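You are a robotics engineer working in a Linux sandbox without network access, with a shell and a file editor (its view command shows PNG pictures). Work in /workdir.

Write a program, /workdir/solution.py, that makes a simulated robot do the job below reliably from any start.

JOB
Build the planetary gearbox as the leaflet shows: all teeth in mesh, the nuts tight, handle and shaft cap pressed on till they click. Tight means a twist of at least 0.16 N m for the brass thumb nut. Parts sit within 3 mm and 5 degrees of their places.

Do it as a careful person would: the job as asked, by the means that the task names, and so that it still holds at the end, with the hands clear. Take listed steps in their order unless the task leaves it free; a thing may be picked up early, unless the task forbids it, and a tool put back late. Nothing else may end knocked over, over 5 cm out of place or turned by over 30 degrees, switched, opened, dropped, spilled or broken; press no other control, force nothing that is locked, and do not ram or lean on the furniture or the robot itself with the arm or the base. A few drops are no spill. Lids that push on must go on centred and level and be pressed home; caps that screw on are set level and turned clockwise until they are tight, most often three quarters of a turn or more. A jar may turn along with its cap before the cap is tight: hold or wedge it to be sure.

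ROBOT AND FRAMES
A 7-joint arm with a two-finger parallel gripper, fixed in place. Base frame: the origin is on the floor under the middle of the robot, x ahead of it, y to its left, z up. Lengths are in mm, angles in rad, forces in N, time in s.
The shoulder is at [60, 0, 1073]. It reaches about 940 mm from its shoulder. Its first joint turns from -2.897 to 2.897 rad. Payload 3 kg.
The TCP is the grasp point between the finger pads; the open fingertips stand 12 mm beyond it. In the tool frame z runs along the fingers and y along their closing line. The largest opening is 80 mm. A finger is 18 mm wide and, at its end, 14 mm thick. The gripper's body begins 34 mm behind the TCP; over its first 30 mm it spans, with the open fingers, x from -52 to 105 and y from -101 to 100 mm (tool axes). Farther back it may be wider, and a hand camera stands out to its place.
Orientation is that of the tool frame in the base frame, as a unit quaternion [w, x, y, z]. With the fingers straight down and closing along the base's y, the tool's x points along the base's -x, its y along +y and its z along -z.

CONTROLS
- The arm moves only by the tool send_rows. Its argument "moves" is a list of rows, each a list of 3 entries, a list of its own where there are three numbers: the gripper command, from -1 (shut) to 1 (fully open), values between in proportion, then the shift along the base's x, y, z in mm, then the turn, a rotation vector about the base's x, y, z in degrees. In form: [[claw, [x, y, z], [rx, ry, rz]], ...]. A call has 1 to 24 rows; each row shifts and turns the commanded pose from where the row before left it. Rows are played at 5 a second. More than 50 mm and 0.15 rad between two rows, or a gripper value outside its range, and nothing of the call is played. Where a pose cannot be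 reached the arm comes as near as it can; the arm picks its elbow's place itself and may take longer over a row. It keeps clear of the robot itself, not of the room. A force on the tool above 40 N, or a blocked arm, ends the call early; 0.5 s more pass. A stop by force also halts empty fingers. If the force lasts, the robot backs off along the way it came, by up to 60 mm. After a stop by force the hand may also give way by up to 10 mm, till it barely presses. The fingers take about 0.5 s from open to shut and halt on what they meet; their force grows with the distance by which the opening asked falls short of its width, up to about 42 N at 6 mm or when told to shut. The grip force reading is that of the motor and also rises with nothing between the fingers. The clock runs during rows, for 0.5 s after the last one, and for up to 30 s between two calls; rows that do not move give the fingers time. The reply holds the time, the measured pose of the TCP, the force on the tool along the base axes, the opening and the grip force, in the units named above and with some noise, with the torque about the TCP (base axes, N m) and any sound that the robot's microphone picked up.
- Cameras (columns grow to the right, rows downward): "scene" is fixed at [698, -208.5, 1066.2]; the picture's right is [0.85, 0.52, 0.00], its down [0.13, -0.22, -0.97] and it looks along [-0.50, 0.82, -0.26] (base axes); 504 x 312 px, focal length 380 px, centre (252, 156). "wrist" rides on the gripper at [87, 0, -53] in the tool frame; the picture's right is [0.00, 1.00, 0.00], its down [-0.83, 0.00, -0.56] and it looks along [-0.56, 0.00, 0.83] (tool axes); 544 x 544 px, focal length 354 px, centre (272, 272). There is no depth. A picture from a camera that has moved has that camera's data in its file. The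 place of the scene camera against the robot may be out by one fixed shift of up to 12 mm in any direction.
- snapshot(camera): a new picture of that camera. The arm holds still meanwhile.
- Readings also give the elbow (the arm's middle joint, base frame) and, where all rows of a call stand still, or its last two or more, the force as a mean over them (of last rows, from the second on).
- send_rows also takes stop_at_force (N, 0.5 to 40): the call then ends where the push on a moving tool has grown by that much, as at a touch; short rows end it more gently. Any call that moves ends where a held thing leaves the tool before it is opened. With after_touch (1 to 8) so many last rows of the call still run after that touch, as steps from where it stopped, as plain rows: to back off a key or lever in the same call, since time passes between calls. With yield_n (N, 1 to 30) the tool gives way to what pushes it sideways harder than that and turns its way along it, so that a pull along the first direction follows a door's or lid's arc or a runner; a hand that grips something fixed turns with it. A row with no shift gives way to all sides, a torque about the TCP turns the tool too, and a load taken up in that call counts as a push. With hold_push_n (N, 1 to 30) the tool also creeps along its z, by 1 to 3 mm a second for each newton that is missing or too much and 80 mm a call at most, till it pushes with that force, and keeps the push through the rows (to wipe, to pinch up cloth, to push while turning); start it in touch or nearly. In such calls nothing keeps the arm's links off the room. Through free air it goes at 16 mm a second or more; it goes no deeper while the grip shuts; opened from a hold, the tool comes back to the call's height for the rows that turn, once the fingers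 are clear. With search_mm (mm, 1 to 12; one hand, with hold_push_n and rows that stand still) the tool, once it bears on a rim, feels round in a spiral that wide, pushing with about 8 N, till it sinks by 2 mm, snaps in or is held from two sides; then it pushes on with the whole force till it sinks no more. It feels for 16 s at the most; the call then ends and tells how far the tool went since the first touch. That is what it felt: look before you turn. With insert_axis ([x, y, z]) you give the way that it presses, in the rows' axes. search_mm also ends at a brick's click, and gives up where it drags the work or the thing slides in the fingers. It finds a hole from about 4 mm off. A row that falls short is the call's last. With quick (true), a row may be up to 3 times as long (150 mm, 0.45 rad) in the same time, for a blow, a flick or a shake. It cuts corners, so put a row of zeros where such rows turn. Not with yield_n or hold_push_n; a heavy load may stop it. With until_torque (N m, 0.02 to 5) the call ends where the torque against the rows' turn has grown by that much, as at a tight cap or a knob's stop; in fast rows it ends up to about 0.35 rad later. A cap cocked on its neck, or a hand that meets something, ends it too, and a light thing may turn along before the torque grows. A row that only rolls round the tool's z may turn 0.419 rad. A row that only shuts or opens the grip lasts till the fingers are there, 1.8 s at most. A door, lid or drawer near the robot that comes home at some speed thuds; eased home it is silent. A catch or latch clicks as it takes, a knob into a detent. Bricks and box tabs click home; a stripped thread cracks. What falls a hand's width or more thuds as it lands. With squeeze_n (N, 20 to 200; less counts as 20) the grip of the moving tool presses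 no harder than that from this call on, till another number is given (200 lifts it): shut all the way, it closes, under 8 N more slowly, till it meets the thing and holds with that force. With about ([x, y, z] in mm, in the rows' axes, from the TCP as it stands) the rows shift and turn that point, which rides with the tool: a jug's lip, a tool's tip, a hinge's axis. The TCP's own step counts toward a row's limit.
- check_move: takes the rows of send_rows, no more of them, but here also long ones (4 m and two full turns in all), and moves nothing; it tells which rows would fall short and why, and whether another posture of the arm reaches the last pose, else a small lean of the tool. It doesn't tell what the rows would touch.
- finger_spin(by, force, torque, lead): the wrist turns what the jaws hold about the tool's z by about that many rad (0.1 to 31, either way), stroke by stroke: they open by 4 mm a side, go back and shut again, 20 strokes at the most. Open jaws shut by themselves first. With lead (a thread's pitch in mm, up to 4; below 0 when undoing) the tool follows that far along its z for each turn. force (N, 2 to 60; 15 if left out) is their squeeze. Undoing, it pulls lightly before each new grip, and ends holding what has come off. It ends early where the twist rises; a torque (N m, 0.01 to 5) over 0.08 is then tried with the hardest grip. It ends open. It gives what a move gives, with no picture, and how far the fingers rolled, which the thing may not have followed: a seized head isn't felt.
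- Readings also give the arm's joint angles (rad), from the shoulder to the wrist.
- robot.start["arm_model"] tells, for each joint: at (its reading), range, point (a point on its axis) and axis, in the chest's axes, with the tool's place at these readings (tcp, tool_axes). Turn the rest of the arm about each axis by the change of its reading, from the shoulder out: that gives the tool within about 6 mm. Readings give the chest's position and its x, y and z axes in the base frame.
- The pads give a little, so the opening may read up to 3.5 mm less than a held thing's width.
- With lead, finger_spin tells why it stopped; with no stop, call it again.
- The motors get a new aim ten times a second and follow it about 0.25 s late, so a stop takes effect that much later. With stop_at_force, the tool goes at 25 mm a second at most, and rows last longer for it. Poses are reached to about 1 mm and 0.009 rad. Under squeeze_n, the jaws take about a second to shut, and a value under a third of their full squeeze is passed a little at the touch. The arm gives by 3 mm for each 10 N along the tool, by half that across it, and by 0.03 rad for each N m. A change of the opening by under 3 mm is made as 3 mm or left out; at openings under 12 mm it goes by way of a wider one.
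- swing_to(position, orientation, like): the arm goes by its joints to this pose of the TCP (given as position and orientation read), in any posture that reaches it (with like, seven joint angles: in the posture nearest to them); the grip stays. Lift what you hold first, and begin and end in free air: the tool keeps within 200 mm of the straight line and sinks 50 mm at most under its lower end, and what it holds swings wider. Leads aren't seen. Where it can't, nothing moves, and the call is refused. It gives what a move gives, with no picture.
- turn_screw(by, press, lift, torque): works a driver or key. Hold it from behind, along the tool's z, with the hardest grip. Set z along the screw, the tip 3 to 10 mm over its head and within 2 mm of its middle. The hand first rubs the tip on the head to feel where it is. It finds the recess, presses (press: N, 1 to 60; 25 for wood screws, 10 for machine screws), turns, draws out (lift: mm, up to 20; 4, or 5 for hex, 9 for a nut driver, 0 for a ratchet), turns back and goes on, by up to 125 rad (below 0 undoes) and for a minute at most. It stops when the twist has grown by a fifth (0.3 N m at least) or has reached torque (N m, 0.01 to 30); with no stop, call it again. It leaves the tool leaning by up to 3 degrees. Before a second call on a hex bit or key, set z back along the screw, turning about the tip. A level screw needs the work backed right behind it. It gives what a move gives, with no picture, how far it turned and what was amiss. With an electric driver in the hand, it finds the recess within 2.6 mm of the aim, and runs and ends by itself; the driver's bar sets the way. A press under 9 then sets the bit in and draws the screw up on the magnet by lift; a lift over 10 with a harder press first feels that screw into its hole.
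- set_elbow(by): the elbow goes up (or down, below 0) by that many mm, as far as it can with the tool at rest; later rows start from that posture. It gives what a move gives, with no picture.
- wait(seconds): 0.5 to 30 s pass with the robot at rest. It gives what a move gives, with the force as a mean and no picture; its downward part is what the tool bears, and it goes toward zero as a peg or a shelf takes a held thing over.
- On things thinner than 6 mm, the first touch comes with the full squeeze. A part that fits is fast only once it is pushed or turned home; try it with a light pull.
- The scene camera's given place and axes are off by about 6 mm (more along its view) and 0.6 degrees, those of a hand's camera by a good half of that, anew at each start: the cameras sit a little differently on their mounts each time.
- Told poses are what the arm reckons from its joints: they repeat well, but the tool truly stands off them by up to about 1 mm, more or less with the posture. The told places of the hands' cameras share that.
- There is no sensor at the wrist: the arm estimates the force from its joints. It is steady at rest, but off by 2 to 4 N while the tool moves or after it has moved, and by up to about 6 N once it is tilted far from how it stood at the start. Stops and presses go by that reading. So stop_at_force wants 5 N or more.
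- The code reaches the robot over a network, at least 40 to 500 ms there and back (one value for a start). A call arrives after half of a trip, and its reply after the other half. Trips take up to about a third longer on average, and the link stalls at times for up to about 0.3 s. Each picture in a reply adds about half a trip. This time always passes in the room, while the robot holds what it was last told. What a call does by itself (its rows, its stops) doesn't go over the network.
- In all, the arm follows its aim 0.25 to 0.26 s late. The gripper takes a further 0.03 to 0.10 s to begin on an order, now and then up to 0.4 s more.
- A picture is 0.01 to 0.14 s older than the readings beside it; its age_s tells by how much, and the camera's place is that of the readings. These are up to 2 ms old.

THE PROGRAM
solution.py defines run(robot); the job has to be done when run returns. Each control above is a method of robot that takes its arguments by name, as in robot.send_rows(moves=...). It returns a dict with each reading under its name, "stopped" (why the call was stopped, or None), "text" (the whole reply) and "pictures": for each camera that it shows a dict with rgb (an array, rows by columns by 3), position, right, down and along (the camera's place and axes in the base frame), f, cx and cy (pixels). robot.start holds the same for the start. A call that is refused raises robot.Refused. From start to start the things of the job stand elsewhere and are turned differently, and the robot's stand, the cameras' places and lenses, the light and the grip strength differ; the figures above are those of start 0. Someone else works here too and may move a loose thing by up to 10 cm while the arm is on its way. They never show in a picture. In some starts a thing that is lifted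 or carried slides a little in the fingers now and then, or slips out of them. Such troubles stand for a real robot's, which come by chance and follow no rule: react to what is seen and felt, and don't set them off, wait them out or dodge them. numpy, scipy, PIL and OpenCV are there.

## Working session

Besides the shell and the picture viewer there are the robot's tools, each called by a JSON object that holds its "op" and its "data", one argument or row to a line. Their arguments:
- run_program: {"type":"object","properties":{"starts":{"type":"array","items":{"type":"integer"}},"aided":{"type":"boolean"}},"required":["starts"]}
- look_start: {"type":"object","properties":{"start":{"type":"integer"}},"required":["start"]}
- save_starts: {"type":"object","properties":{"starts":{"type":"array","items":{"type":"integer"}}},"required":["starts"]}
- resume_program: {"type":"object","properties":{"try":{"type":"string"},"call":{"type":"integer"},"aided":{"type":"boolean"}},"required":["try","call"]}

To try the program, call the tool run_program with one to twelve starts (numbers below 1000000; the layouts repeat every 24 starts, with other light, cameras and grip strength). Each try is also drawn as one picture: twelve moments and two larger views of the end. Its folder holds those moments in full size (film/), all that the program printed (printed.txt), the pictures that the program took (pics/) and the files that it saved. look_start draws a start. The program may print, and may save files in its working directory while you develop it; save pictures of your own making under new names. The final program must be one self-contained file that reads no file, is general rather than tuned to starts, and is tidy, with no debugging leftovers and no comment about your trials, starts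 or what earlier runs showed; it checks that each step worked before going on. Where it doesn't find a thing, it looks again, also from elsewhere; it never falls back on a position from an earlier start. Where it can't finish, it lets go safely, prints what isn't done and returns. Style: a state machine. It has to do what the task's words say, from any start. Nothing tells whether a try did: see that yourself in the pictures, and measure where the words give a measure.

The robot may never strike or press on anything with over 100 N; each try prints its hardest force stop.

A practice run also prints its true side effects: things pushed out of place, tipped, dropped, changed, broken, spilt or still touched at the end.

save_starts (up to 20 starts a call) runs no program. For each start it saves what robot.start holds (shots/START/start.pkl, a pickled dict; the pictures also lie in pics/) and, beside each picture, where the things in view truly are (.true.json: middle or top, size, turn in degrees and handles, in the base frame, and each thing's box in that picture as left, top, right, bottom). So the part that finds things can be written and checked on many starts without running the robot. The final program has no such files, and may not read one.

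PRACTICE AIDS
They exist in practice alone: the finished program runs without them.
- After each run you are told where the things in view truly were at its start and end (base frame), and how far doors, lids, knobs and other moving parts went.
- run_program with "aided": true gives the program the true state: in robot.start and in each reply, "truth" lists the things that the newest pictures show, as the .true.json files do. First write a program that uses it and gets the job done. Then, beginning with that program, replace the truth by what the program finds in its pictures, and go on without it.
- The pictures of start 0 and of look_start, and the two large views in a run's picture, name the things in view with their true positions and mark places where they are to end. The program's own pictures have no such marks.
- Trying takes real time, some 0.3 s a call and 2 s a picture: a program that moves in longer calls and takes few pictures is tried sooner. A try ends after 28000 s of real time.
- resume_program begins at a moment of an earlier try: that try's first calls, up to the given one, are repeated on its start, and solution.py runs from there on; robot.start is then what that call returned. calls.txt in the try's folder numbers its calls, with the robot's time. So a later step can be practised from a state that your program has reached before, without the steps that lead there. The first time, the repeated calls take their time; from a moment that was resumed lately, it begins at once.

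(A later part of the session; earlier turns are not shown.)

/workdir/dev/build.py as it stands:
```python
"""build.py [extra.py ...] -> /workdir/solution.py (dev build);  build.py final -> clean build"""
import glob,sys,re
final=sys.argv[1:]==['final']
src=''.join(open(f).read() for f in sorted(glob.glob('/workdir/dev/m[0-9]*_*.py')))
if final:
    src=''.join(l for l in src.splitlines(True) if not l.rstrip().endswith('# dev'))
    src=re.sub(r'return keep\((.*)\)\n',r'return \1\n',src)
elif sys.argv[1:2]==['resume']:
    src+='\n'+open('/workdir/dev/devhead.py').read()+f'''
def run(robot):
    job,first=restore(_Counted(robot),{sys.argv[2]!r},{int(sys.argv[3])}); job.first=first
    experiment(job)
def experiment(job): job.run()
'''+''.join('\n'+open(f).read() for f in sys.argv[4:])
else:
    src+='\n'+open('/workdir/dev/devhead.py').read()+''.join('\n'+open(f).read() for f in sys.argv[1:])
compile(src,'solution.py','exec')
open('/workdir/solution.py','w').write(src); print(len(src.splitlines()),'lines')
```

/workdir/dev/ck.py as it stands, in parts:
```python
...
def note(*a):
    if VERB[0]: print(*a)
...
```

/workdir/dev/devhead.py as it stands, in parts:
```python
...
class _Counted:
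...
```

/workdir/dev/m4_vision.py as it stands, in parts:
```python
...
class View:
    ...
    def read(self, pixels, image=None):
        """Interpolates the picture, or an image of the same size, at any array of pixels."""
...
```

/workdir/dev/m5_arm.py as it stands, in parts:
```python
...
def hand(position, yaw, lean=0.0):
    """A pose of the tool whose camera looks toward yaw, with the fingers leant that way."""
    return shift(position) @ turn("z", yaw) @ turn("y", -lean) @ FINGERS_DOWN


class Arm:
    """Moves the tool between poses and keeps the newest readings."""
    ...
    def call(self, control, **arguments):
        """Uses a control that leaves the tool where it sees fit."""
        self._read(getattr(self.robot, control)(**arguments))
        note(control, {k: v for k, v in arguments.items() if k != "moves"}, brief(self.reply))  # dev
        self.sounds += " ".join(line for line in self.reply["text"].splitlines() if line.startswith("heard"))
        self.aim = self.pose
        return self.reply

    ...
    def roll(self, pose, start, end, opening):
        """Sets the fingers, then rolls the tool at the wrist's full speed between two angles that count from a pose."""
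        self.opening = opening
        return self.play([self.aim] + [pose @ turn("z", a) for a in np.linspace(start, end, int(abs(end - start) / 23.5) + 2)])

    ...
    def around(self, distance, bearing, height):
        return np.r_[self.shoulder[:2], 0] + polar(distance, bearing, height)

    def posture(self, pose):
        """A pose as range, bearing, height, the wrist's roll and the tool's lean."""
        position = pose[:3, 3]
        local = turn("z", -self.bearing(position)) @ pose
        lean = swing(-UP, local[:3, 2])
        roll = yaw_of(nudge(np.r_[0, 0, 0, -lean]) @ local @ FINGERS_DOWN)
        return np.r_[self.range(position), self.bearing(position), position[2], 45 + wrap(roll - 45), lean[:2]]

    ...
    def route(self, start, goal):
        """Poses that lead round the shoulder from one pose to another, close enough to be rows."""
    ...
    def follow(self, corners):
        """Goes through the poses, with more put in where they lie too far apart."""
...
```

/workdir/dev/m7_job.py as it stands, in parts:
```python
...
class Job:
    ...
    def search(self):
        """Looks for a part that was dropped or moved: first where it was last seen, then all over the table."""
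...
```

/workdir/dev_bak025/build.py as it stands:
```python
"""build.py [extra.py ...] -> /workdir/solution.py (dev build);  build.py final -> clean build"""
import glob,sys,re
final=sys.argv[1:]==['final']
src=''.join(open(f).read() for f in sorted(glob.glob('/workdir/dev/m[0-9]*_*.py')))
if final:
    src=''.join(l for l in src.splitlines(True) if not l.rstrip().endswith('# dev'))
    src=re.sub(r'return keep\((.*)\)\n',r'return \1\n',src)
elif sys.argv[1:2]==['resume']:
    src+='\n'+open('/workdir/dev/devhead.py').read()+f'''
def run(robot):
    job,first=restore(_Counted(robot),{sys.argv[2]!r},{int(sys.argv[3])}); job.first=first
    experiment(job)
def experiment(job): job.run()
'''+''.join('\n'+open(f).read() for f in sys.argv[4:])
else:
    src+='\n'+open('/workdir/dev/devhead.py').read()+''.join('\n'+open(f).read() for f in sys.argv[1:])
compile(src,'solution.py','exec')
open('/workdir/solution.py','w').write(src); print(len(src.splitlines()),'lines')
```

View /workdir/pics/a.png

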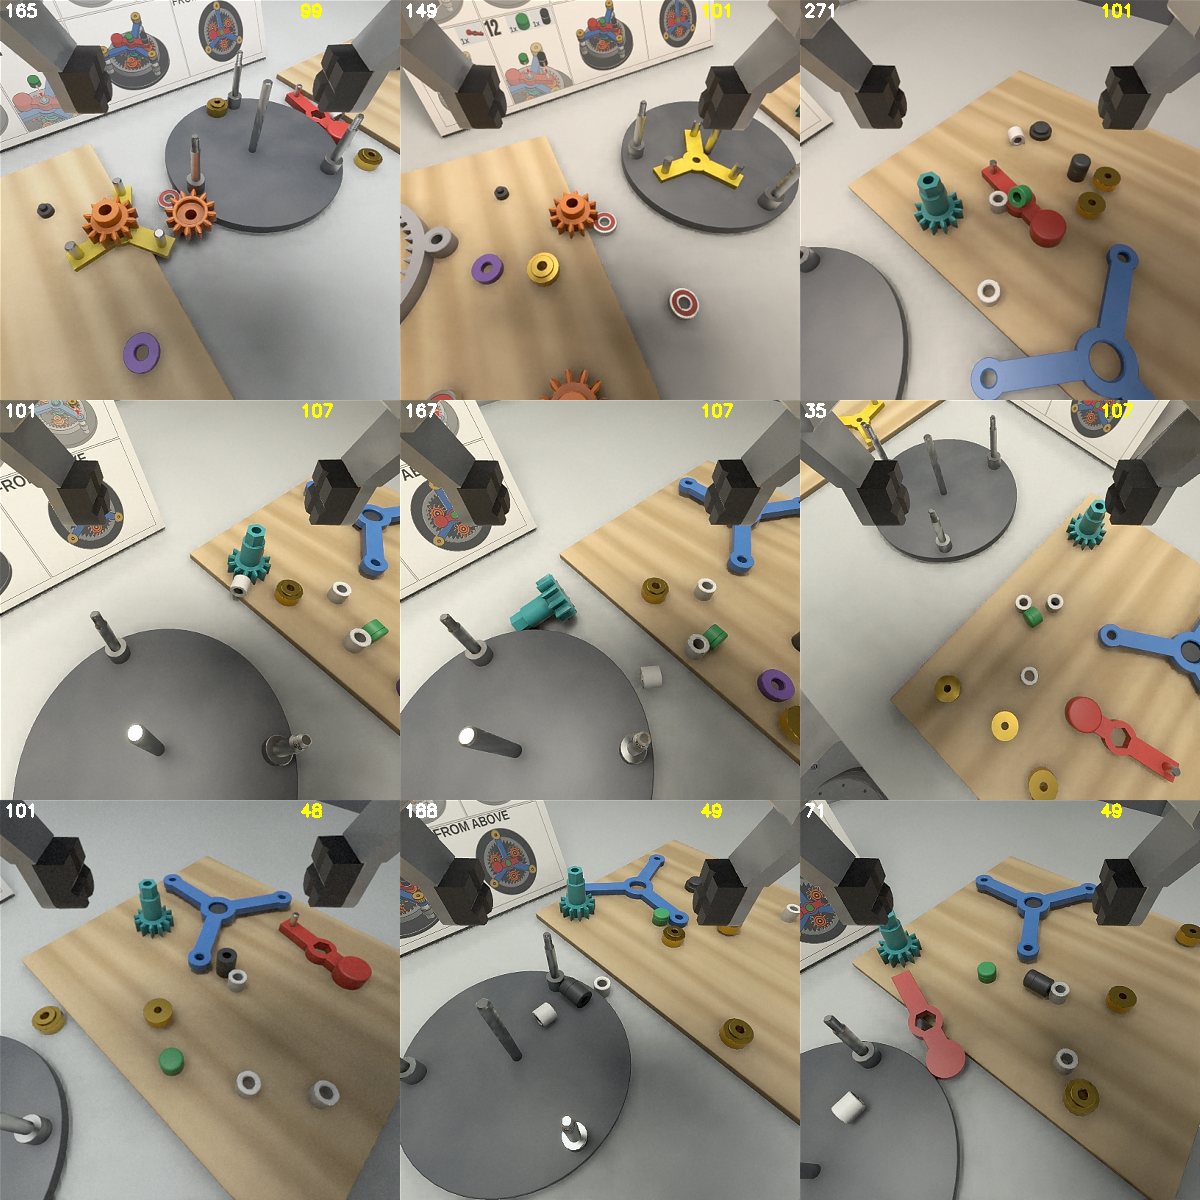

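```bash
cd /workdir; cat dev/m4b_search.py dev/m4c_clutter.py; sed -n '/def cheapest/,/def placing/p' dev/m7_job.py
```

```text
# ----------------------------------------------------------------------------------------------
# Search: colour proposes places, a swarm of poses closes in on each, and the edges decide.
# ----------------------------------------------------------------------------------------------

def plan_view(paint, views, centre, radius, height, step=2.0):
    """A level grid of points round a centre, and how much of a paint the views show on each."""
    line = np.arange(-radius, radius + 1, step)
    ground = np.dstack([*np.meshgrid(centre[0] + line, centre[1] + line), np.full((len(line),) * 2, height)])
    total, weight = np.zeros(ground.shape[:2]), np.full(ground.shape[:2], 1e-14)
    for view in views:
        local = apply(inverse(view.eye), ground)
        pixels = view.pixels(local)
        trust = view.read(pixels, view.free) * (local[..., 2] > 20) / np.sum(local ** 2, 2) ** 2
        total += view.read(pixels, view.painted(paint)) / 255 * trust
        weight += trust
    return ground, total / weight


def propose(kind, views, centre, radius, heights):
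    """Points near a centre, at any of the heights, where a part's paint gathers; the likeliest first."""
    grounds, covers = zip(*(plan_view(kind.paint, views, centre, radius, height) for height in heights))
    responses = np.array([cv2.filter2D(cover, -1, kind.template) for cover in covers])
    best, layer = responses.max(0), responses.argmax(0)
    peaks = np.argwhere((best == ndimage.maximum_filter(best, int(kind.shape.radius / 2) * 2 + 1)) & (best > 0.05))
    return [grounds[layer[peak]][peak] for peak in sorted(map(tuple, peaks), key=lambda peak: -best[peak])]


def colour_score(kind, poses, views):
    """For each pose: the paint on the part's faces less the paint just outside its contour."""
    paint, count = np.zeros((2, len(poses), 2))
    for view in views:
        placed = (inverse(view.eye) @ poses).astype(np.float32)
        turned, offset = placed[:, :3, :3].transpose(0, 2, 1), placed[:, None, :3, 3]
        sights = -(offset @ placed[:, :3, :3])[:, 0] - kind.shape.middle
        points = np.array([kind.outlook(k) for k in np.argmax(sights @ SIGHTS.T, 1).tolist()])
        pixels = view.pixels(points @ turned[:, None] + offset[:, None])
        shown = view.read(pixels, view.free) > 127
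        paint += np.sum(view.read(pixels, view.painted(kind.paint)) * shown, 2) / 255
        count += shown.sum(2)
    return paint / (count + 5) @ [1, -1]


def scatter(poses, middle, distance, angles, chance):
    """The poses, each shifted and turned about the part's middle at random."""
    count = len(poses)
    spin = Rotation.from_rotvec(chance.normal(size=(count, 3)) * angles, degrees=True)
    result = poses.copy()
    result[:, :3, :3] = spin.as_matrix() @ poses[:, :3, :3]
    result[:, :3, 3] += (poses[:, :3, :3] - result[:, :3, :3]) @ middle + chance.normal(size=(count, 3)) * distance
    return result


def swarm(kind, views, point, low, high):
    """The pose near a point, tilted from low to high, that best explains the part's paint, and its score."""
    chance, shape = np.random.default_rng(0), kind.shape
    count = 600 if kind.period or high > low else 200
    angles = np.c_[chance.uniform(0, 360, count), chance.uniform(low, high, count), chance.uniform(0, 360, count)]
    poses = np.tile(np.eye(4), (count, 1, 1))
    poses[:, :3, :3] = Rotation.from_euler("ZYZ", angles, degrees=True).as_matrix()
    poses[:, :3, 3] = point - poses[:, :3, :3] @ shape.middle + chance.normal(size=(count, 3)) * (3 + shape.radius / 20)
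    leaning = shape.radius > 25 and high > low
    poses[:, 2, 3] += leaning * chance.uniform(0, 0.8, count) * shape.radius * np.sin(np.radians(angles[:, 1]))
    for size, kept in ((10, 32), (8, 32), (6, 24)) * leaning + ((4, 24), (3, 20), (2.2, 14), (1.6, 10), (1.2, 6), (0.8, 4), (0.5, 3)):
        best = poses[np.argsort(-colour_score(kind, poses, views))[:kept]]
        angles = np.degrees(size / shape.reach) * np.array([high > low, high > low, 1])
        poses = np.vstack([best, scatter(np.repeat(best, 160 // kept, 0), shape.middle, size * 0.7, angles, chance)])
    scores = colour_score(kind, poses, views)
    return float(scores.max()), poses[np.argmax(scores)]


def nearest_views(views, point, count=3):
    """The views that show a point best."""
    views = [view for view in views if view.shows(point)]
    return sorted(views, key=lambda v: np.linalg.norm(v.eye[:3, 3] - point) * (1 + np.sum((v.project(point) / v.centre - 1) ** 4)))[:count]


def lowest(shape, pose):
    return float(apply(pose, shape.point[shape.sharp])[:, 2].min())


def sharpen(kind, pose, views, others, free):
    """Brings a rough pose onto the edges: first its place and turn, then all that is free."""
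    shape = kind.shape
    shifts = (grid(2.4, 1.2)[:, None] + np.outer([-4, -2, 0, 2, 4], UP)).reshape(-1, 3)
    angles = {30: range(0, 30, 5), 60: range(0, 60, 5)}.get(kind.period, range(0, 120, 2) if shape is RING else [0])
    if len(angles) > 1:
        pose, _ = best_of(shape, [pose @ turn("z", a) for a in angles], shifts[::3], views[:2], others)
    pose, _ = best_of(shape, [pose], shifts, views, others)
    tilt = 6 if free else 0.3
    return fit(shape, pose, views, [2, 2, 2, tilt, tilt, 6], others, 3.5)


def tidied(kind, pose):
    """The same part's pose with the needless freedom taken out: right way up, and its y axis level if it is round."""
    if kind.reversible and tilt_of(pose) > 90:
        pose = pose @ shift(2 * kind.shape.middle) @ turn("x", 180)
    if not kind.period and tilt_of(pose) > 1:
        pose = pose @ turn("z", bearing_of(pose[2, :2]))
    return pose


def oriented(kind, pose, views, others):
    """The pose, or the overturned one if the views show a nut's boss, or the cap's or handle's hole, at the other end."""
    shape = kind.shape
    other = tidied(kind, pose @ shift(0, 0, 15.6 if shape is NUT else shape.top) @ turn("x", 180))
    if shape is NUT:
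        return max(pose, other, key=lambda end: evidence(NUT, end, views, others))
    if shape in (CAP, HANDLE):
        return other if sum(hollowness(view, other) - hollowness(view, pose) for view in views) > 0.06 else pose
    return pose


def recognise(kind, views, point, others, tumbled=False):
    """The best pose of a part near a point, and the share of its edges that the views show there."""
    attitudes = [(0, 0), (3, 28)]
    if kind.period <= 60:
        attitudes += [(90, 90)] + [(180, 180)] * (tumbled and not kind.reversible) + [(25, 90), (90, 170)] * tumbled
    elif tumbled:
        attitudes += [(25, 60)]
    best = 0.0, None, 0.0
    for low, high in attitudes:
        colour, pose = swarm(kind, views, point, low, high)
        if colour > 0.22:
            pose, share = sharpen(kind, pose, views, others, high > low)
            merit = share - 0.05 * (high > low) - 0.02 * (low > 0)
            if merit > best[0] and colour_score(kind, pose[None], views)[0] > 0.15:
                best = merit, oriented(kind, tidied(kind, pose), views, others), share
        if best[0] > 0.66 and not tumbled and kind.shape is not HANDLE or colour < 0.15 and not tumbled:
            break
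    return best[1], best[2]


def hollowness(view, pose):
    """How much a view speaks for a hole in a part's underside, darker than all of its rim, or against it."""
    if -pose[:3, 2] @ unit(view.eye[:3, 3] - pose[:3, 3]) < 0.33 or not view.shows(pose[:3, 3]):
        return 0.0

    def brightness(radii, height, percentile):
        points = apply(pose, [[polar(r, a, height) for r in radii] for a in range(0, 360, 30)])
        return np.percentile(view.read(view.project(points)).mean((1, 2)), percentile) + 5
    darker = max(brightness((5.2, 6, 6.8), height, 10) / brightness((0.5, 1.2, 2), height, 50) for height in range(-3, 4))
    return float(np.clip(np.log(darker), 0, 0.5) - 0.2)


# ----------------------------------------------------------------------------------------------
# The surroundings: the leaflet and the cloth to keep clear of, the boards to put things down on.
# ----------------------------------------------------------------------------------------------

TABLE, BOARD = 740.0, 8.0


def stereo_points(views):
    """Points of anything with a pattern, from features that two views share."""
    sift, points = cv2.SIFT_create(900, contrastThreshold=0.015), [np.zeros((0, 3))]
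    features = [sift.detectAndCompute(view.rgb.mean(2).astype(np.uint8), view.free) for view in views]
    for (a, (spots_a, marks_a)), (b, (spots_b, marks_b)) in itertools.combinations(zip(views, features), 2):
        base = b.eye[:3, 3] - a.eye[:3, 3]
        if len(spots_a) < 2 or len(spots_b) < 2 or not 50 < np.linalg.norm(base) < 330:
            continue
        pairs = [m for m, n in cv2.BFMatcher().knnMatch(marks_a, marks_b, k=2) if m.distance < 0.8 * n.distance]
        if pairs:
            ray_a = a.rays([spots_a[m.queryIdx].pt for m in pairs])
            ray_b = b.rays([spots_b[m.trainIdx].pt for m in pairs])
            normal = np.cross(ray_a, ray_b)
            length = np.sum(np.cross(base, ray_b) * normal, 1) / (np.sum(normal ** 2, 1) + 1e-12)
            good = (np.abs(unit(normal) @ base) < 2) & (length > 80) & (length < 800)
            points.append(a.eye[:3, 3] + ray_a[good] * length[good, None])
    return np.vstack(points)


def leaflet_points(views, table):
    """Points on the steep printed sheet that stands on the table, if the views show one."""
    points = stereo_points(views)
    points = points[points[:, 2] > table + 15]
    chance, best = np.random.default_rng(0), points[:0]
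    for _ in range(1500 if len(points) > 15 else 0):
        a, b, c = points[chance.choice(len(points), 3, replace=False)]
        normal = np.cross(b - a, c - a)
        near = points[np.abs((points - a) @ unit(normal)) < 4]
        if np.linalg.norm(normal) > 1000 and 0.2 < abs(unit(normal)[2]) < 0.75 and len(near) > len(best):
            best = near
    if len(best) < 15:
        return points[:0]
    middle = best.mean(0)
    normal = np.linalg.svd(best - middle, full_matrices=False)[2][2]
    along = unit(np.cross(UP, normal))
    upward = np.cross(normal, along)
    left, right = np.percentile((best - middle) @ along, [1, 99])
    spare = max(50, 420 - (right - left))
    across, up = np.meshgrid(np.arange(left - spare, right + spare, 8), np.arange(0, 310, 8))
    bottom = middle + upward * (table - middle[2]) / upward[2]
    return bottom + across.reshape(-1, 1) * along + up.reshape(-1, 1) * upward


def patches(cover, smallest):
    """The connected patches of a plan view that have at least so many cells."""
    labels, count = ndimage.label(ndimage.binary_opening(cover > 0.5, iterations=2))
    return [labels == k for k in range(1, count + 1) if np.sum(labels == k) >= smallest]


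class Surroundings:
    """What the survey shows of the table besides the parts."""

    def __init__(self, views, foot):
        self.table = foot[2, 3]
        self.leaflet = leaflet_points(views, self.table)
        ground, cover = plan_view(CLOTH, views, foot[:3, 3], 660, self.table + 10, 4)
        heaps = [np.zeros((0, 3))]
        for patch in patches(cover, 420):
            height = np.minimum(25 + 8 * ndimage.distance_transform_edt(ndimage.binary_closing(patch, iterations=3)), 115)
            heaps.append((ground + height[..., None] * UP)[patch][::3])
        self.cloth = np.vstack(heaps)
        ground, cover = plan_view(wood, views, foot[:3, 3], 660, self.table + BOARD, 4)
        boards, room = np.zeros(cover.shape, np.uint8), np.zeros(cover.shape)
        for patch in patches(cover, 1200):
            corners = cv2.boxPoints(cv2.minAreaRect(np.argwhere(patch)[:, ::-1].astype(np.int32)))
            cv2.fillConvexPoly(boards, np.round(corners).astype(np.int32), 1)
            room += 4 * ndimage.distance_transform_edt(patch)
        self.boards = ground[::2, ::2][boards[::2, ::2] > 0] - 2.5 * UP
        self.spots, self.room = ground[::3, ::3][room[::3, ::3] > 20], room[::3, ::3][room[::3, ::3] > 20]
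        self.points = np.vstack([self.leaflet, self.cloth, self.boards])

    def add_spot(self, point, room):
        """Notes the place of a part, where there will be room once it is taken."""
        self.spots, self.room = np.vstack([self.spots, np.r_[point[:2], self.table + BOARD]]), np.r_[self.room, room + 15]

    def ground(self, point):
        """The height of the table or the board under a point; near a board's edge, the table's."""
        return self.table + BOARD * (np.sum(np.linalg.norm(self.boards[:, :2] - point[:2], axis=1) < 24) >= 26)

    def covers(self, point):
        """Tells whether a point lies under the leaflet or the cloth."""
        tall = np.vstack([self.leaflet[self.leaflet[:, 2] > self.table + 10], self.cloth[self.cloth[:, 2] > self.table + 55]])
        return bool(np.any(np.linalg.norm(tall[:, :2] - point[:2], axis=1) < 9))
    def cheapest(self, part, candidates, clearance, margins):
        points, own = self.obstacles(part), apply(part.pose, part.kind.shape.cloud)
        points = points[np.abs(points[:, :2] - part.middle[:2]).max(1) < 300]
        options = [(self.strain(tool), tool, width) for tool, width in candidates
                   if self.reaches(tool) and self.reaches(shift(0, 0, 60) @ tool) and underside(tool, BODY_BOXES) > self.room.table + 1
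                   and all(np.linalg.norm(difference(tool, failed) / [9, 9, 9, 25, 25, 25]) > 1 for failed in part.failed)]
        best, weighed = None, 0
        for cost, tool, width in sorted(options, key=lambda option: option[0]):
            if best and (cost > best[0] or weighed > 48):
                break
            boxes = hand_boxes(width + clearance)
            if overlap(tool, boxes, points, margins[-1]) < 0 and overlap(tool, BODY_BOXES, np.vstack([own, points + 3 * UP]), 1) < 0:
                cost += 9 - next(margin for margin in margins if overlap(tool, boxes, points, margin) < 0)
                held = inverse(tool) @ part.pose
                onward = self.placing(held, width) or self.resting(held, width, part.middle, part)
                weighed += 1 if part.kind.period or tilt_of(part.pose) > 25 or not onward or onward[0] > 80 else 8
                if onward and (not best or cost + onward[0] < best[0]):
                    best = cost + onward[0], tool, width, clearance
        note("PLAN", part.kind.name, clearance, best and (round(best[0], 1), self.arm.posture(best[1])))  # dev
        return best

    def placing(self, held, width, near=None):
```

```bash
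cd /workdir; cat > dev/nd.py <<'E'
import re,glob,numpy as np
for f in sorted(glob.glob('/workdir/runs/0[12]*/log.txt')):
    L=open(f).read().split('\n'); foot=None; pick=None; st=None; last=None
    for i,l in enumerate(L):
        if l.startswith('FOOT'): foot=np.array(re.search(r'\[(.*?)\]',l)[1].split(),float)
        if l.startswith('====='): st=l.split()[1:3]
        m=re.search(r' p\[(.*?)\]',l)
        if m:
            last=np.array(m[1].split(','),float); ll=l
            if st and st[0]=='take': pick=last
        if (l.startswith('DROPPED') and not L[i-1].startswith('TRUTH') or l.startswith('SLIPPED')) and foot is not None and pick is not None:
            nxt=next((x for x in L[i:i+60] if x.startswith('DETECT') and '[]' not in x),'')
            m=re.search(r'\[\(array\(\[(.*?)\]\), (\d+)',nxt); land=np.array(m[1].split(','),float) if m else None
            print(f.split('/')[3],l[:4],st,'from pick %.0f'%np.linalg.norm((last-pick)[:2]),'to foot %.0f'%np.linalg.norm((last-foot)[:2]),'z %.0f'%(last[2]-740),
              'lands %.0f from foot z%.0f tilt %s'%(np.linalg.norm((land-foot)[:2]),land[2]-740,m[2]) if m else '', re.search(r'stopped in row \d+|$',ll)[0])
E
python dev/nd.py; sed -n '/def without/,/^    def [a-z]/p' dev/m4_vision.py
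```

```text
021_start3 DROP ['take', 'bearing'] from pick 0 to foot 275 z 38 lands 275 from foot z11 tilt 0 stopped in row 4
021_start3 DROP ['carry', 'bearing'] from pick 16 to foot 162 z 77 lands 178 from foot z7 tilt 0 stopped in row 4
021_start3 DROP ['carry', 'bearing'] from pick 0 to foot 177 z 39 lands 177 from foot z7 tilt 0 stopped in row 1
022_start1 DROP ['carry', 'carrier'] from pick 247 to foot 29 z 107  
022_start2 DROP ['carry', 'planet'] from pick 106 to foot 229 z 90 lands 276 from foot z11 tilt 1 stopped in row 6
022_start6 DROP ['carry', 'bearing'] from pick 150 to foot 171 z 80 lands 216 from foot z8 tilt 0 stopped in row 8
022_start6 DROP ['carry', 'planet'] from pick 172 to foot 104 z 120 lands 144 from foot z6 tilt 15 stopped in row 10
022_start6 DROP ['carry', 'crank'] from pick 44 to foot 305 z 53 lands 343 from foot z8 tilt 0 stopped in row 4
023_start2 DROP ['carry', 'nut'] from pick 125 to foot 97 z 110 lands 115 from foot z-2 tilt 0 stopped in row 8
024_start1 DROP ['carry', 'nut'] from pick 139 to foot 128 z 109 lands 156 from foot z20 tilt 89 stopped in row 8
024_start1 DROP ['set_down', 'nut'] from pick 11 to foot 158 z 61 lands 117 from foot z40 tilt 90 stopped in row 4
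025_start28 DROP ['carry', 'nut'] from pick 73 to foot 189 z 56 lands 238 from foot z9 tilt 0 stopped in row 4
025_start33 DROP ['carry', 'crank'] from pick 250 to foot 109 z 110 lands 112 from foot z11 tilt 1 stopped in row 17
025_start35 DROP ['carry', 'bridge'] from pick 86 to foot 239 z 105 lands 275 from foot z15 tilt 8 stopped in row 5
025_start50 DROP ['carry', 'carrier'] from pick 53 to foot 124 z 118 lands 175 from foot z13 tilt 11 stopped in row 7
025_start50 DROP ['carry', 'nut'] from pick 47 to foot 161 z 95 lands 194 from foot z9 tilt 0 stopped in row 4
025_start50 DROP ['carry', 'nut'] from pick 111 to foot 112 z 111 lands 148 from foot z7 tilt 49 stopped in row 7
025_start50 DROP ['carry', 'nut'] from pick 118 to foot 166 z 85 lands 209 from foot z16 tilt 52 stopped in row 7
025_start53 DROP ['carry', 'bridge'] from pick 45 to foot 224 z 107 lands 284 from foot z18 tilt 7 stopped in row 4
027_start101 DROP ['carry', 'carrier'] from pick 155 to foot 23 z 117 lands 23 from foot z12 tilt 0 stopped in row 11
027_start102 DROP ['take', 'nut'] from pick 0 to foot 179 z 37 lands 181 from foot z8 tilt 0 stopped in row 4
027_start106 DROP ['take', 'nut'] from pick 0 to foot 157 z 37 lands 157 from foot z9 tilt 0 stopped in row 4
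027_start106 DROP ['carry', 'nut'] from pick 91 to foot 246 z 81 lands 224 from foot z21 tilt 180 stopped in row 6
027_start106 DROP ['set_down', 'nut'] from pick 17 to foot 289 z 90 lands 291 from foot z21 tilt 180 stopped in row 4
027_start99 DROP ['carry', 'sleeve'] from pick 109 to foot 204 z 72 lands 248 from foot z16 tilt 90 stopped in row 9
    def without(self, body, others):
        """A copy in which no paint is seen on a body, except where the other bodies may stand before it."""
        view = copy.copy(self)
        view.paintable = self._covered([body]) <= self._covered(others)
        return view

    def fingers(self):
```

```bash
cd /workdir; cat > dev/x11.py <<'E'
def run(robot):
    robot=_Counted(robot); arm=Arm(robot)
    def show(tag):
        r=arm.reply; note("S",tag,'t%.1f'%r['clock'],np.round(r['joint angles'],2),np.round(r['elbow']),arm.posture(arm.pose).round(1),r['stopped'])
    def go(rng,b,z,roll,lean):
        goal=hand(arm.around(rng,b,z),b+roll,lean); ok=arm.follow(arm.route(arm.aim,goal)); show(f'go {rng} {b} {z} {roll} {lean} {ok}')
    def elbow(by):
        try: arm.call("set_elbow",by=by); show(f'elbow {by}')
        except robot.Refused as e: note("S refused",e)
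    show('start'); elbow(200); go(600,50,900,0,0); elbow(200); elbow(-60); elbow(-60); elbow(200); elbow(30)
    go(760,70,860,60,0); elbow(-40); elbow(100); go(450,40,900,150,0); elbow(-30); elbow(100)
    for b in (80,100,110,120,130,0,-30,-60):
        go(480,b,960,0,-15); elbow(100); go(420,b,960,0,-15); go(380,b,960,0,-15); go(480,b,960,0,0)
    go(420,50,960,0,-15); elbow(-80); elbow(-80); go(420,70,960,0,-15); go(420,90,960,0,-15); elbow(200); go(420,90,960,0,-15)
    elbow(-80); elbow(-80)
    goal=hand(arm.around(600,50,960),50,0)
    try: arm.call("swing_to",position=goal[:3,3].tolist(),orientation=np.roll(Rotation.from_matrix(goal[:3,:3]).as_quat(),1).tolist(),like=[0.87,0.4,0,2,0,0.8,0]); show('swing')
    except robot.Refused as e: note("S refused",e)
E
python dev/build.py dev/x11.py; sed -n '/def _covered/,/def without/p' dev/m4_vision.py; cat dev/m1_geometry.py | grep -n "^def \|^[A-Z]"
```

```text
2468 lines
    def _covered(self, bodies):
        """A mask of the pixels that the bodies cover, holes and all."""
        mask = np.zeros(self.rgb.shape[:2], np.uint8)
        for shape, pose in bodies:
            for outline, z0, z1, _ in shape.prisms:
                corners = np.vstack([np.c_[outline, np.full(len(outline), z)] for z in (z0, z1)])
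                cv2.fillConvexPoly(mask, cv2.convexHull(self.project(apply(pose, corners)).astype(np.int32)), 255)
        return mask

    def shows(self, points):
        """Tells which points are in the picture and not behind the fingers."""
        local = apply(inverse(self.eye), points)
        return (self.read(self.pixels(local), self.free) > 127) & (local[..., 2] > 20)

    def sees(self, points, bodies):
        """Tells which points (base frame) are in the picture and not hidden by any of the bodies."""
        local = apply(inverse(self.eye), points)
        seen = self.inside(self.pixels(local)) & (local[:, 2] > 20)
        for shape, pose in bodies:
            rays = unit(self.eye[:3, 3] - points[seen]) @ pose[:3, :3]
            seen[seen] = ~shape.meets(apply(inverse(pose), points[seen]), rays)
        return seen


class Outline:
    """Samples of a body's edges in one view, and the steps in the picture that lie near them."""

    STEP = 0.5

    def __init__(self, view, pose, point, tangent, reach):
        self.view, self.point, self.reach = view, point, reach
        self.start = view.project(apply(pose, point))
        along = unit(view.project(apply(pose, point + 0.1 * tangent)) - self.start)
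        self.normal = along[:, ::-1] * [1, -1]
        if reach:
            self._find_steps(along)

    @classmethod
    def of(cls, view, shape, pose, others=(), reach=5.0, most=500):
        """The outline made of those edges of a shape that the view shows. Edges seen against the shape itself weigh less."""
        sight = unit(apply(inverse(pose), view.eye[:3, 3]) - shape.point)
        first, second = np.sum(shape.first * sight, 1), np.sum(shape.second * sight, 1)
        index = np.nonzero((first * second <= 0) | (shape.sharp & (first > 0.15) & (second > 0.15)))[0]
        index = index[view.inside(view.project(apply(pose, shape.point[index])))]
        index = index[::1 + len(index) // (3 * most)]
        outside = shape.point[index] + 0.45 * unit(shape.first[index] + shape.second[index])
        index = index[view.sees(apply(pose, outside), [(shape, pose), *others, *view.fingers(), *view.load])]
        index = index[::1 + len(index) // most]
        outline = cls(view, pose, shape.point[index], shape.tangent[index], reach)
        outside = shape.point[index] + 0.45 * unit(shape.first[index] + shape.second[index])
        outline.weight = np.where(shape.meets(outside, -sight[index]), 0.4, 1.0)
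        return outline

    def _find_steps(self, along):
        offsets = np.arange(-self.reach - 3, self.reach + 3.01, self.STEP)
        line = self.start[:, None] + self.normal[:, None] * offsets[:, None]
        profile = sum(self.view.read(line + along[:, None] * side, self.view.light()) for side in (-1.2, 0, 1.2)) / 3
        slope = ndimage.gaussian_filter1d(profile, 0.8 / self.STEP, axis=1, order=1, mode="nearest") / self.STEP
        middle = np.abs(offsets) < 3.1
        scale = 0.5 * (profile[:, middle].mean(1) + profile[:, middle].mean((1, 2))[:, None]) + DARK
        strength = np.linalg.norm(slope / scale[:, None], axis=2) / GAMMA
        left, here, right = strength[:, :-2], strength[:, 1:-1], strength[:, 2:]
        peak = (here > left) & (here >= right) & (np.abs(offsets[1:-1]) <= self.reach)
        exact = offsets[1:-1] + self.STEP * 0.5 * (left - right) / np.minimum(left - 2 * here + right, -1e-9)
        best = np.argsort(-here * peak, 1)[:, :5]
        self.offset = np.take_along_axis(exact * peak, best, 1)
        self.strength = np.take_along_axis(here * peak, best, 1)

    def travel(self, pose, eye=None):
        """How far each edge sample has moved along its normal at another pose."""
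        eye = self.view.eye if eye is None else eye
        return np.sum((self.view.pixels(apply(inverse(eye) @ pose, self.point)) - self.start) * self.normal, 1)

    def match(self, travel, spread):
        """Picks a step for each sample. Gives the distances to them and how far each is trusted."""
        miss = self.offset - travel[:, None]
        merit = self.strength ** 2 / (self.strength ** 2 + 0.07 ** 2) * np.exp(-0.5 * (miss / spread) ** 2)
        pick = np.argmax(merit * self.strength ** 0.5, 1)[:, None]
        return np.take_along_axis(miss, pick, 1)[:, 0], np.take_along_axis(merit, pick, 1)[:, 0]


def adjust(outlines, travels, sigma, spreads, value=None):
    """Robust least squares over a vector whose prior is zero; travels(value) moves the outlines."""
    sigma = np.asarray(sigma, float)
    value = np.zeros(len(sigma)) if value is None else value.copy()
    now = np.concatenate(travels(value))
    slopes = np.array([(np.concatenate(travels(value + 0.01 * e)) - now) / 0.01 for e in np.eye(len(sigma))]).T
    for spread in spreads:
        matches = [outline.match(travel, spread) for outline, travel in zip(outlines, travels(value))]
        miss, trust = (np.concatenate([m[i] for m in matches]) for i in range(2))
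        normal = (slopes.T * trust) @ slopes + np.diag(sigma ** -2.0)
        value += np.linalg.solve(normal, slopes.T @ (trust * miss) - value / sigma ** 2)
    return value


def fit_bodies(bodies, sigma, views, others=(), reach=5.0, most=500):
    """Fits the vector by which bodies(vector) places shapes. Gives it, and how much of each shape's edges was found."""
    value = np.zeros(len(sigma))
    for spread in (reach / 2, (reach / 2 + 0.7) / 2.5, 0.7):
        now = bodies(value)
        pairs = [(k, Outline.of(view, *now[k], [*now[:k], *now[k + 1:], *others], max(2.5, 2 * spread), most))
                 for k in range(len(now)) for view in views]

        def travels(vector):
            placed = bodies(vector)
            return [outline.travel(placed[k][1]) for k, outline in pairs]
        value = adjust([outline for _, outline in pairs], travels, sigma, spread * np.array([1.3, 1.1, 1, 0.9]), value)
    found = np.zeros((len(now), 2))
    for (k, outline), travel in zip(pairs, travels(value)):
        found[k] += outline.match(travel, 0.8)[1] @ outline.weight, outline.weight.sum()
    return value, found[:, 0] / np.maximum(found[:, 1], 25), found[:, 1]


def fit(shape, pose, views, sigma, others=(), reach=5.0, axes=np.eye(4)):
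    """Refines one pose, with sigma given in the axes named. Gives it with the share of its edges that was found."""
    def placed(step):
        return moved(pose, np.r_[axes[:3, :3] @ step[:3], axes[:3, :3] @ step[3:]])
    step, shares, _ = fit_bodies(lambda vector: [(shape, placed(vector))], sigma, views, others, reach)
    return placed(step), float(shares[0])


def evidence(shape, pose, views, others=()):
    """How much the views speak for a shape at a pose, or against it. What they do not show counts for nothing."""
    _, shares, counts = fit_bodies(lambda vector: [(shape, shift(vector) @ pose)], [0.4] * 3, views, others, 3)
    return (shares[0] - 0.38) * counts[0]


def scan(shape, poses, shifts, views, others=(), most=120):
    """Scores each of the poses under each of the shifts by the contrast along its edges."""
    scores = np.zeros((len(poses), len(shifts)))
    for score, pose in zip(scores, poses):
        count = 0
        for view in views:
            outline = Outline.of(view, shape, pose, others, 0, most)
            pixels = view.project(apply(pose, outline.point) + shifts[:, None])
            score += (view.contrast(pixels, outline.normal) * view.inside(pixels)).sum(1)
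            count += len(outline.point)
        score /= max(count, 20)
    return scores


def grid(reach, step):
    """Level shifts on a square grid, within a circle."""
    line = np.arange(-np.ceil(reach / step), np.ceil(reach / step) + 1) * step
    shifts = np.array([(x, y, 0) for x in line for y in line])
    return shifts[np.linalg.norm(shifts, axis=1) <= reach + step / 2]


def best_of(shape, poses, shifts, views, others=()):
    scores = scan(shape, poses, shifts, views, others)
    i, k = np.unravel_index(np.argmax(scores), scores.shape)
    return shift(shifts[k]) @ poses[i], float(scores[i, k])


def sight_fingers(camera, views):
    """Finds roughly where the camera sits from where the fingers show in the views."""
    best = np.zeros(3)
    for reach, step in ((13, 1.0), (1, 0.25)):
        line = np.arange(-reach, reach + 0.01, step)
        shifts = best + np.array(list(itertools.product(line, line, line)))
        scores = -0.002 * np.sum(shifts ** 2, 1)
        for view in views:
            point, tangent = (values[::2] for values in finger_edges(view.gap))
            pixels = view.pixels(apply(inverse(NOMINAL_MOUNT), point - shifts[:, None]))
            normal = Outline(view, view.tool, point, tangent, 0).normal
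            scores += view.contrast(pixels, normal).sum(1) / len(views)
        best = shifts[np.argmax(scores)]
    camera.mount = shift(best) @ NOMINAL_MOUNT


def calibrate(camera, views, foot):
    """Fits the camera's mount to the fingers and to the foot seen from several sides. Gives the foot's pose."""
    sigma = [5, 5, 1, 0.1, 0.1, 3] + [5, 5, 5, 0.5, 0.5, 0.5]
    start, value = foot, np.r_[np.zeros(6), difference(camera.mount, NOMINAL_MOUNT)]
    for spread in (4, 3, 2, 1.5, 1, 0.7, 0.7):
        bodies = [Outline.of(view, FOOT, foot, (), max(3, 2 * spread)) for view in views]
        fingers = [Outline(view, view.tool, *finger_edges(view.gap), 3) for view in views]

        def travels(v):
            mount = moved(NOMINAL_MOUNT, v[6:])
            return ([o.travel(moved(start, v[:6]), o.view.tool @ mount) for o in bodies]
                    + [o.travel(o.view.tool, o.view.tool @ mount) for o in fingers])
        value = adjust(bodies + fingers, travels, sigma, [spread] * 4, value)
        foot, camera.mount = moved(start, value[:6]), moved(NOMINAL_MOUNT, value[6:])
    return foot
15:UP = np.array([0.0, 0.0, 1.0])
18:def unit(v):
23:def shift(*xyz):
29:def turn(axis, angle):
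36:def nudge(step):
43:def difference(pose, start):
49:def moved(pose, step):
56:def inverse(pose):
63:def apply(pose, points):
67:def polar(radius, angle, z=0.0):
71:def bearing_of(vector):
75:def yaw_of(pose):
79:def tilt_of(pose):
83:def wrap(angle, period=360.0):
87:def apart(a, b):
93:def level(pose):
98:def swing(a, b):
```

{"op": "run_program", "data": {
  "starts": [0],
  "aided": true
}}

```text
start 0: the program ran to its end; ended at 118 s after 65 calls; force stops 0; side effects: none; picture: runs/028_start0/film.png
truly, at the start (base frame, mm): gearbox foot middle [340.0, 583.0, 783.0], turned -47.0 degrees; thrust collar middle [166.0, 706.0, 752.0], turned 135.0 degrees; planet carrier middle [249.0, 755.0, 760.0], turned -18.0 degrees; ring gear middle [111.0, 844.0, 755.0], turned -43.0 degrees; planet gear middle [-84.0, 781.0, 756.0], turned -99.0 degrees; planet gear middle [23.0, 661.0, 760.0], turned 8.0 degrees; planet bearing middle [76.0, 709.0, 755.0], turned -43.0 degrees; planet gear middle [74.0, 593.0, 760.0], turned 55.0 degrees; sun gear middle [497.0, 483.0, 773.0], turned -101.0 degrees; gearbox bridge middle [581.0, 397.0, 758.0], turned -45.0 degrees; spacer sleeve middle [374.0, 324.0, 755.0], turned -79.0 degrees; spacer sleeve middle [382.0, 375.0, 755.0], turned 143.0 degrees; spacer sleeve middle [473.0, 374.0, 755.0], turned -48.0 degrees; gearbox crank middle [509.0, 287.0, 760.0], turned -45.0 degrees; brass thumb nut middle [328.0, 392.0, 754.0], turned 154.0 degrees; brass thumb nut middle [467.0, 211.0, 754.0], turned 121.0 degrees
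truly, at the end (base frame, mm): gearbox foot middle [340.0, 583.0, 783.0], turned -47.0 degrees; thrust collar middle [166.0, 706.0, 752.0], turned 135.0 degrees; planet carrier middle [249.0, 755.0, 760.0], turned -18.0 degrees; ring gear middle [111.0, 844.0, 755.0], turned -43.0 degrees; planet gear middle [-84.0, 781.0, 756.0], turned -99.0 degrees; planet gear middle [23.0, 661.0, 760.0], turned 8.0 degrees; planet gear middle [74.0, 593.0, 760.0], turned 55.0 degrees; sun gear middle [497.0, 483.0, 773.0], turned -101.0 degrees; gearbox bridge middle [581.0, 397.0, 758.0], turned -45.0 degrees; spacer sleeve middle [374.0, 324.0, 755.0], turned -79.0 degrees; spacer sleeve middle [382.0, 375.0, 755.0], turned 143.0 degrees; spacer sleeve middle [473.0, 374.0, 755.0], turned -48.0 degrees; gearbox crank middle [509.0, 287.0, 760.0], turned -45.0 degrees; brass thumb nut middle [328.0, 392.0, 754.0], turned 154.0 degrees; brass thumb nut middle [467.0, 211.0, 754.0], turned 121.0 degrees; brass thumb nut middle [429.0, 303.0, 754.0], turned 110.0 degrees
```

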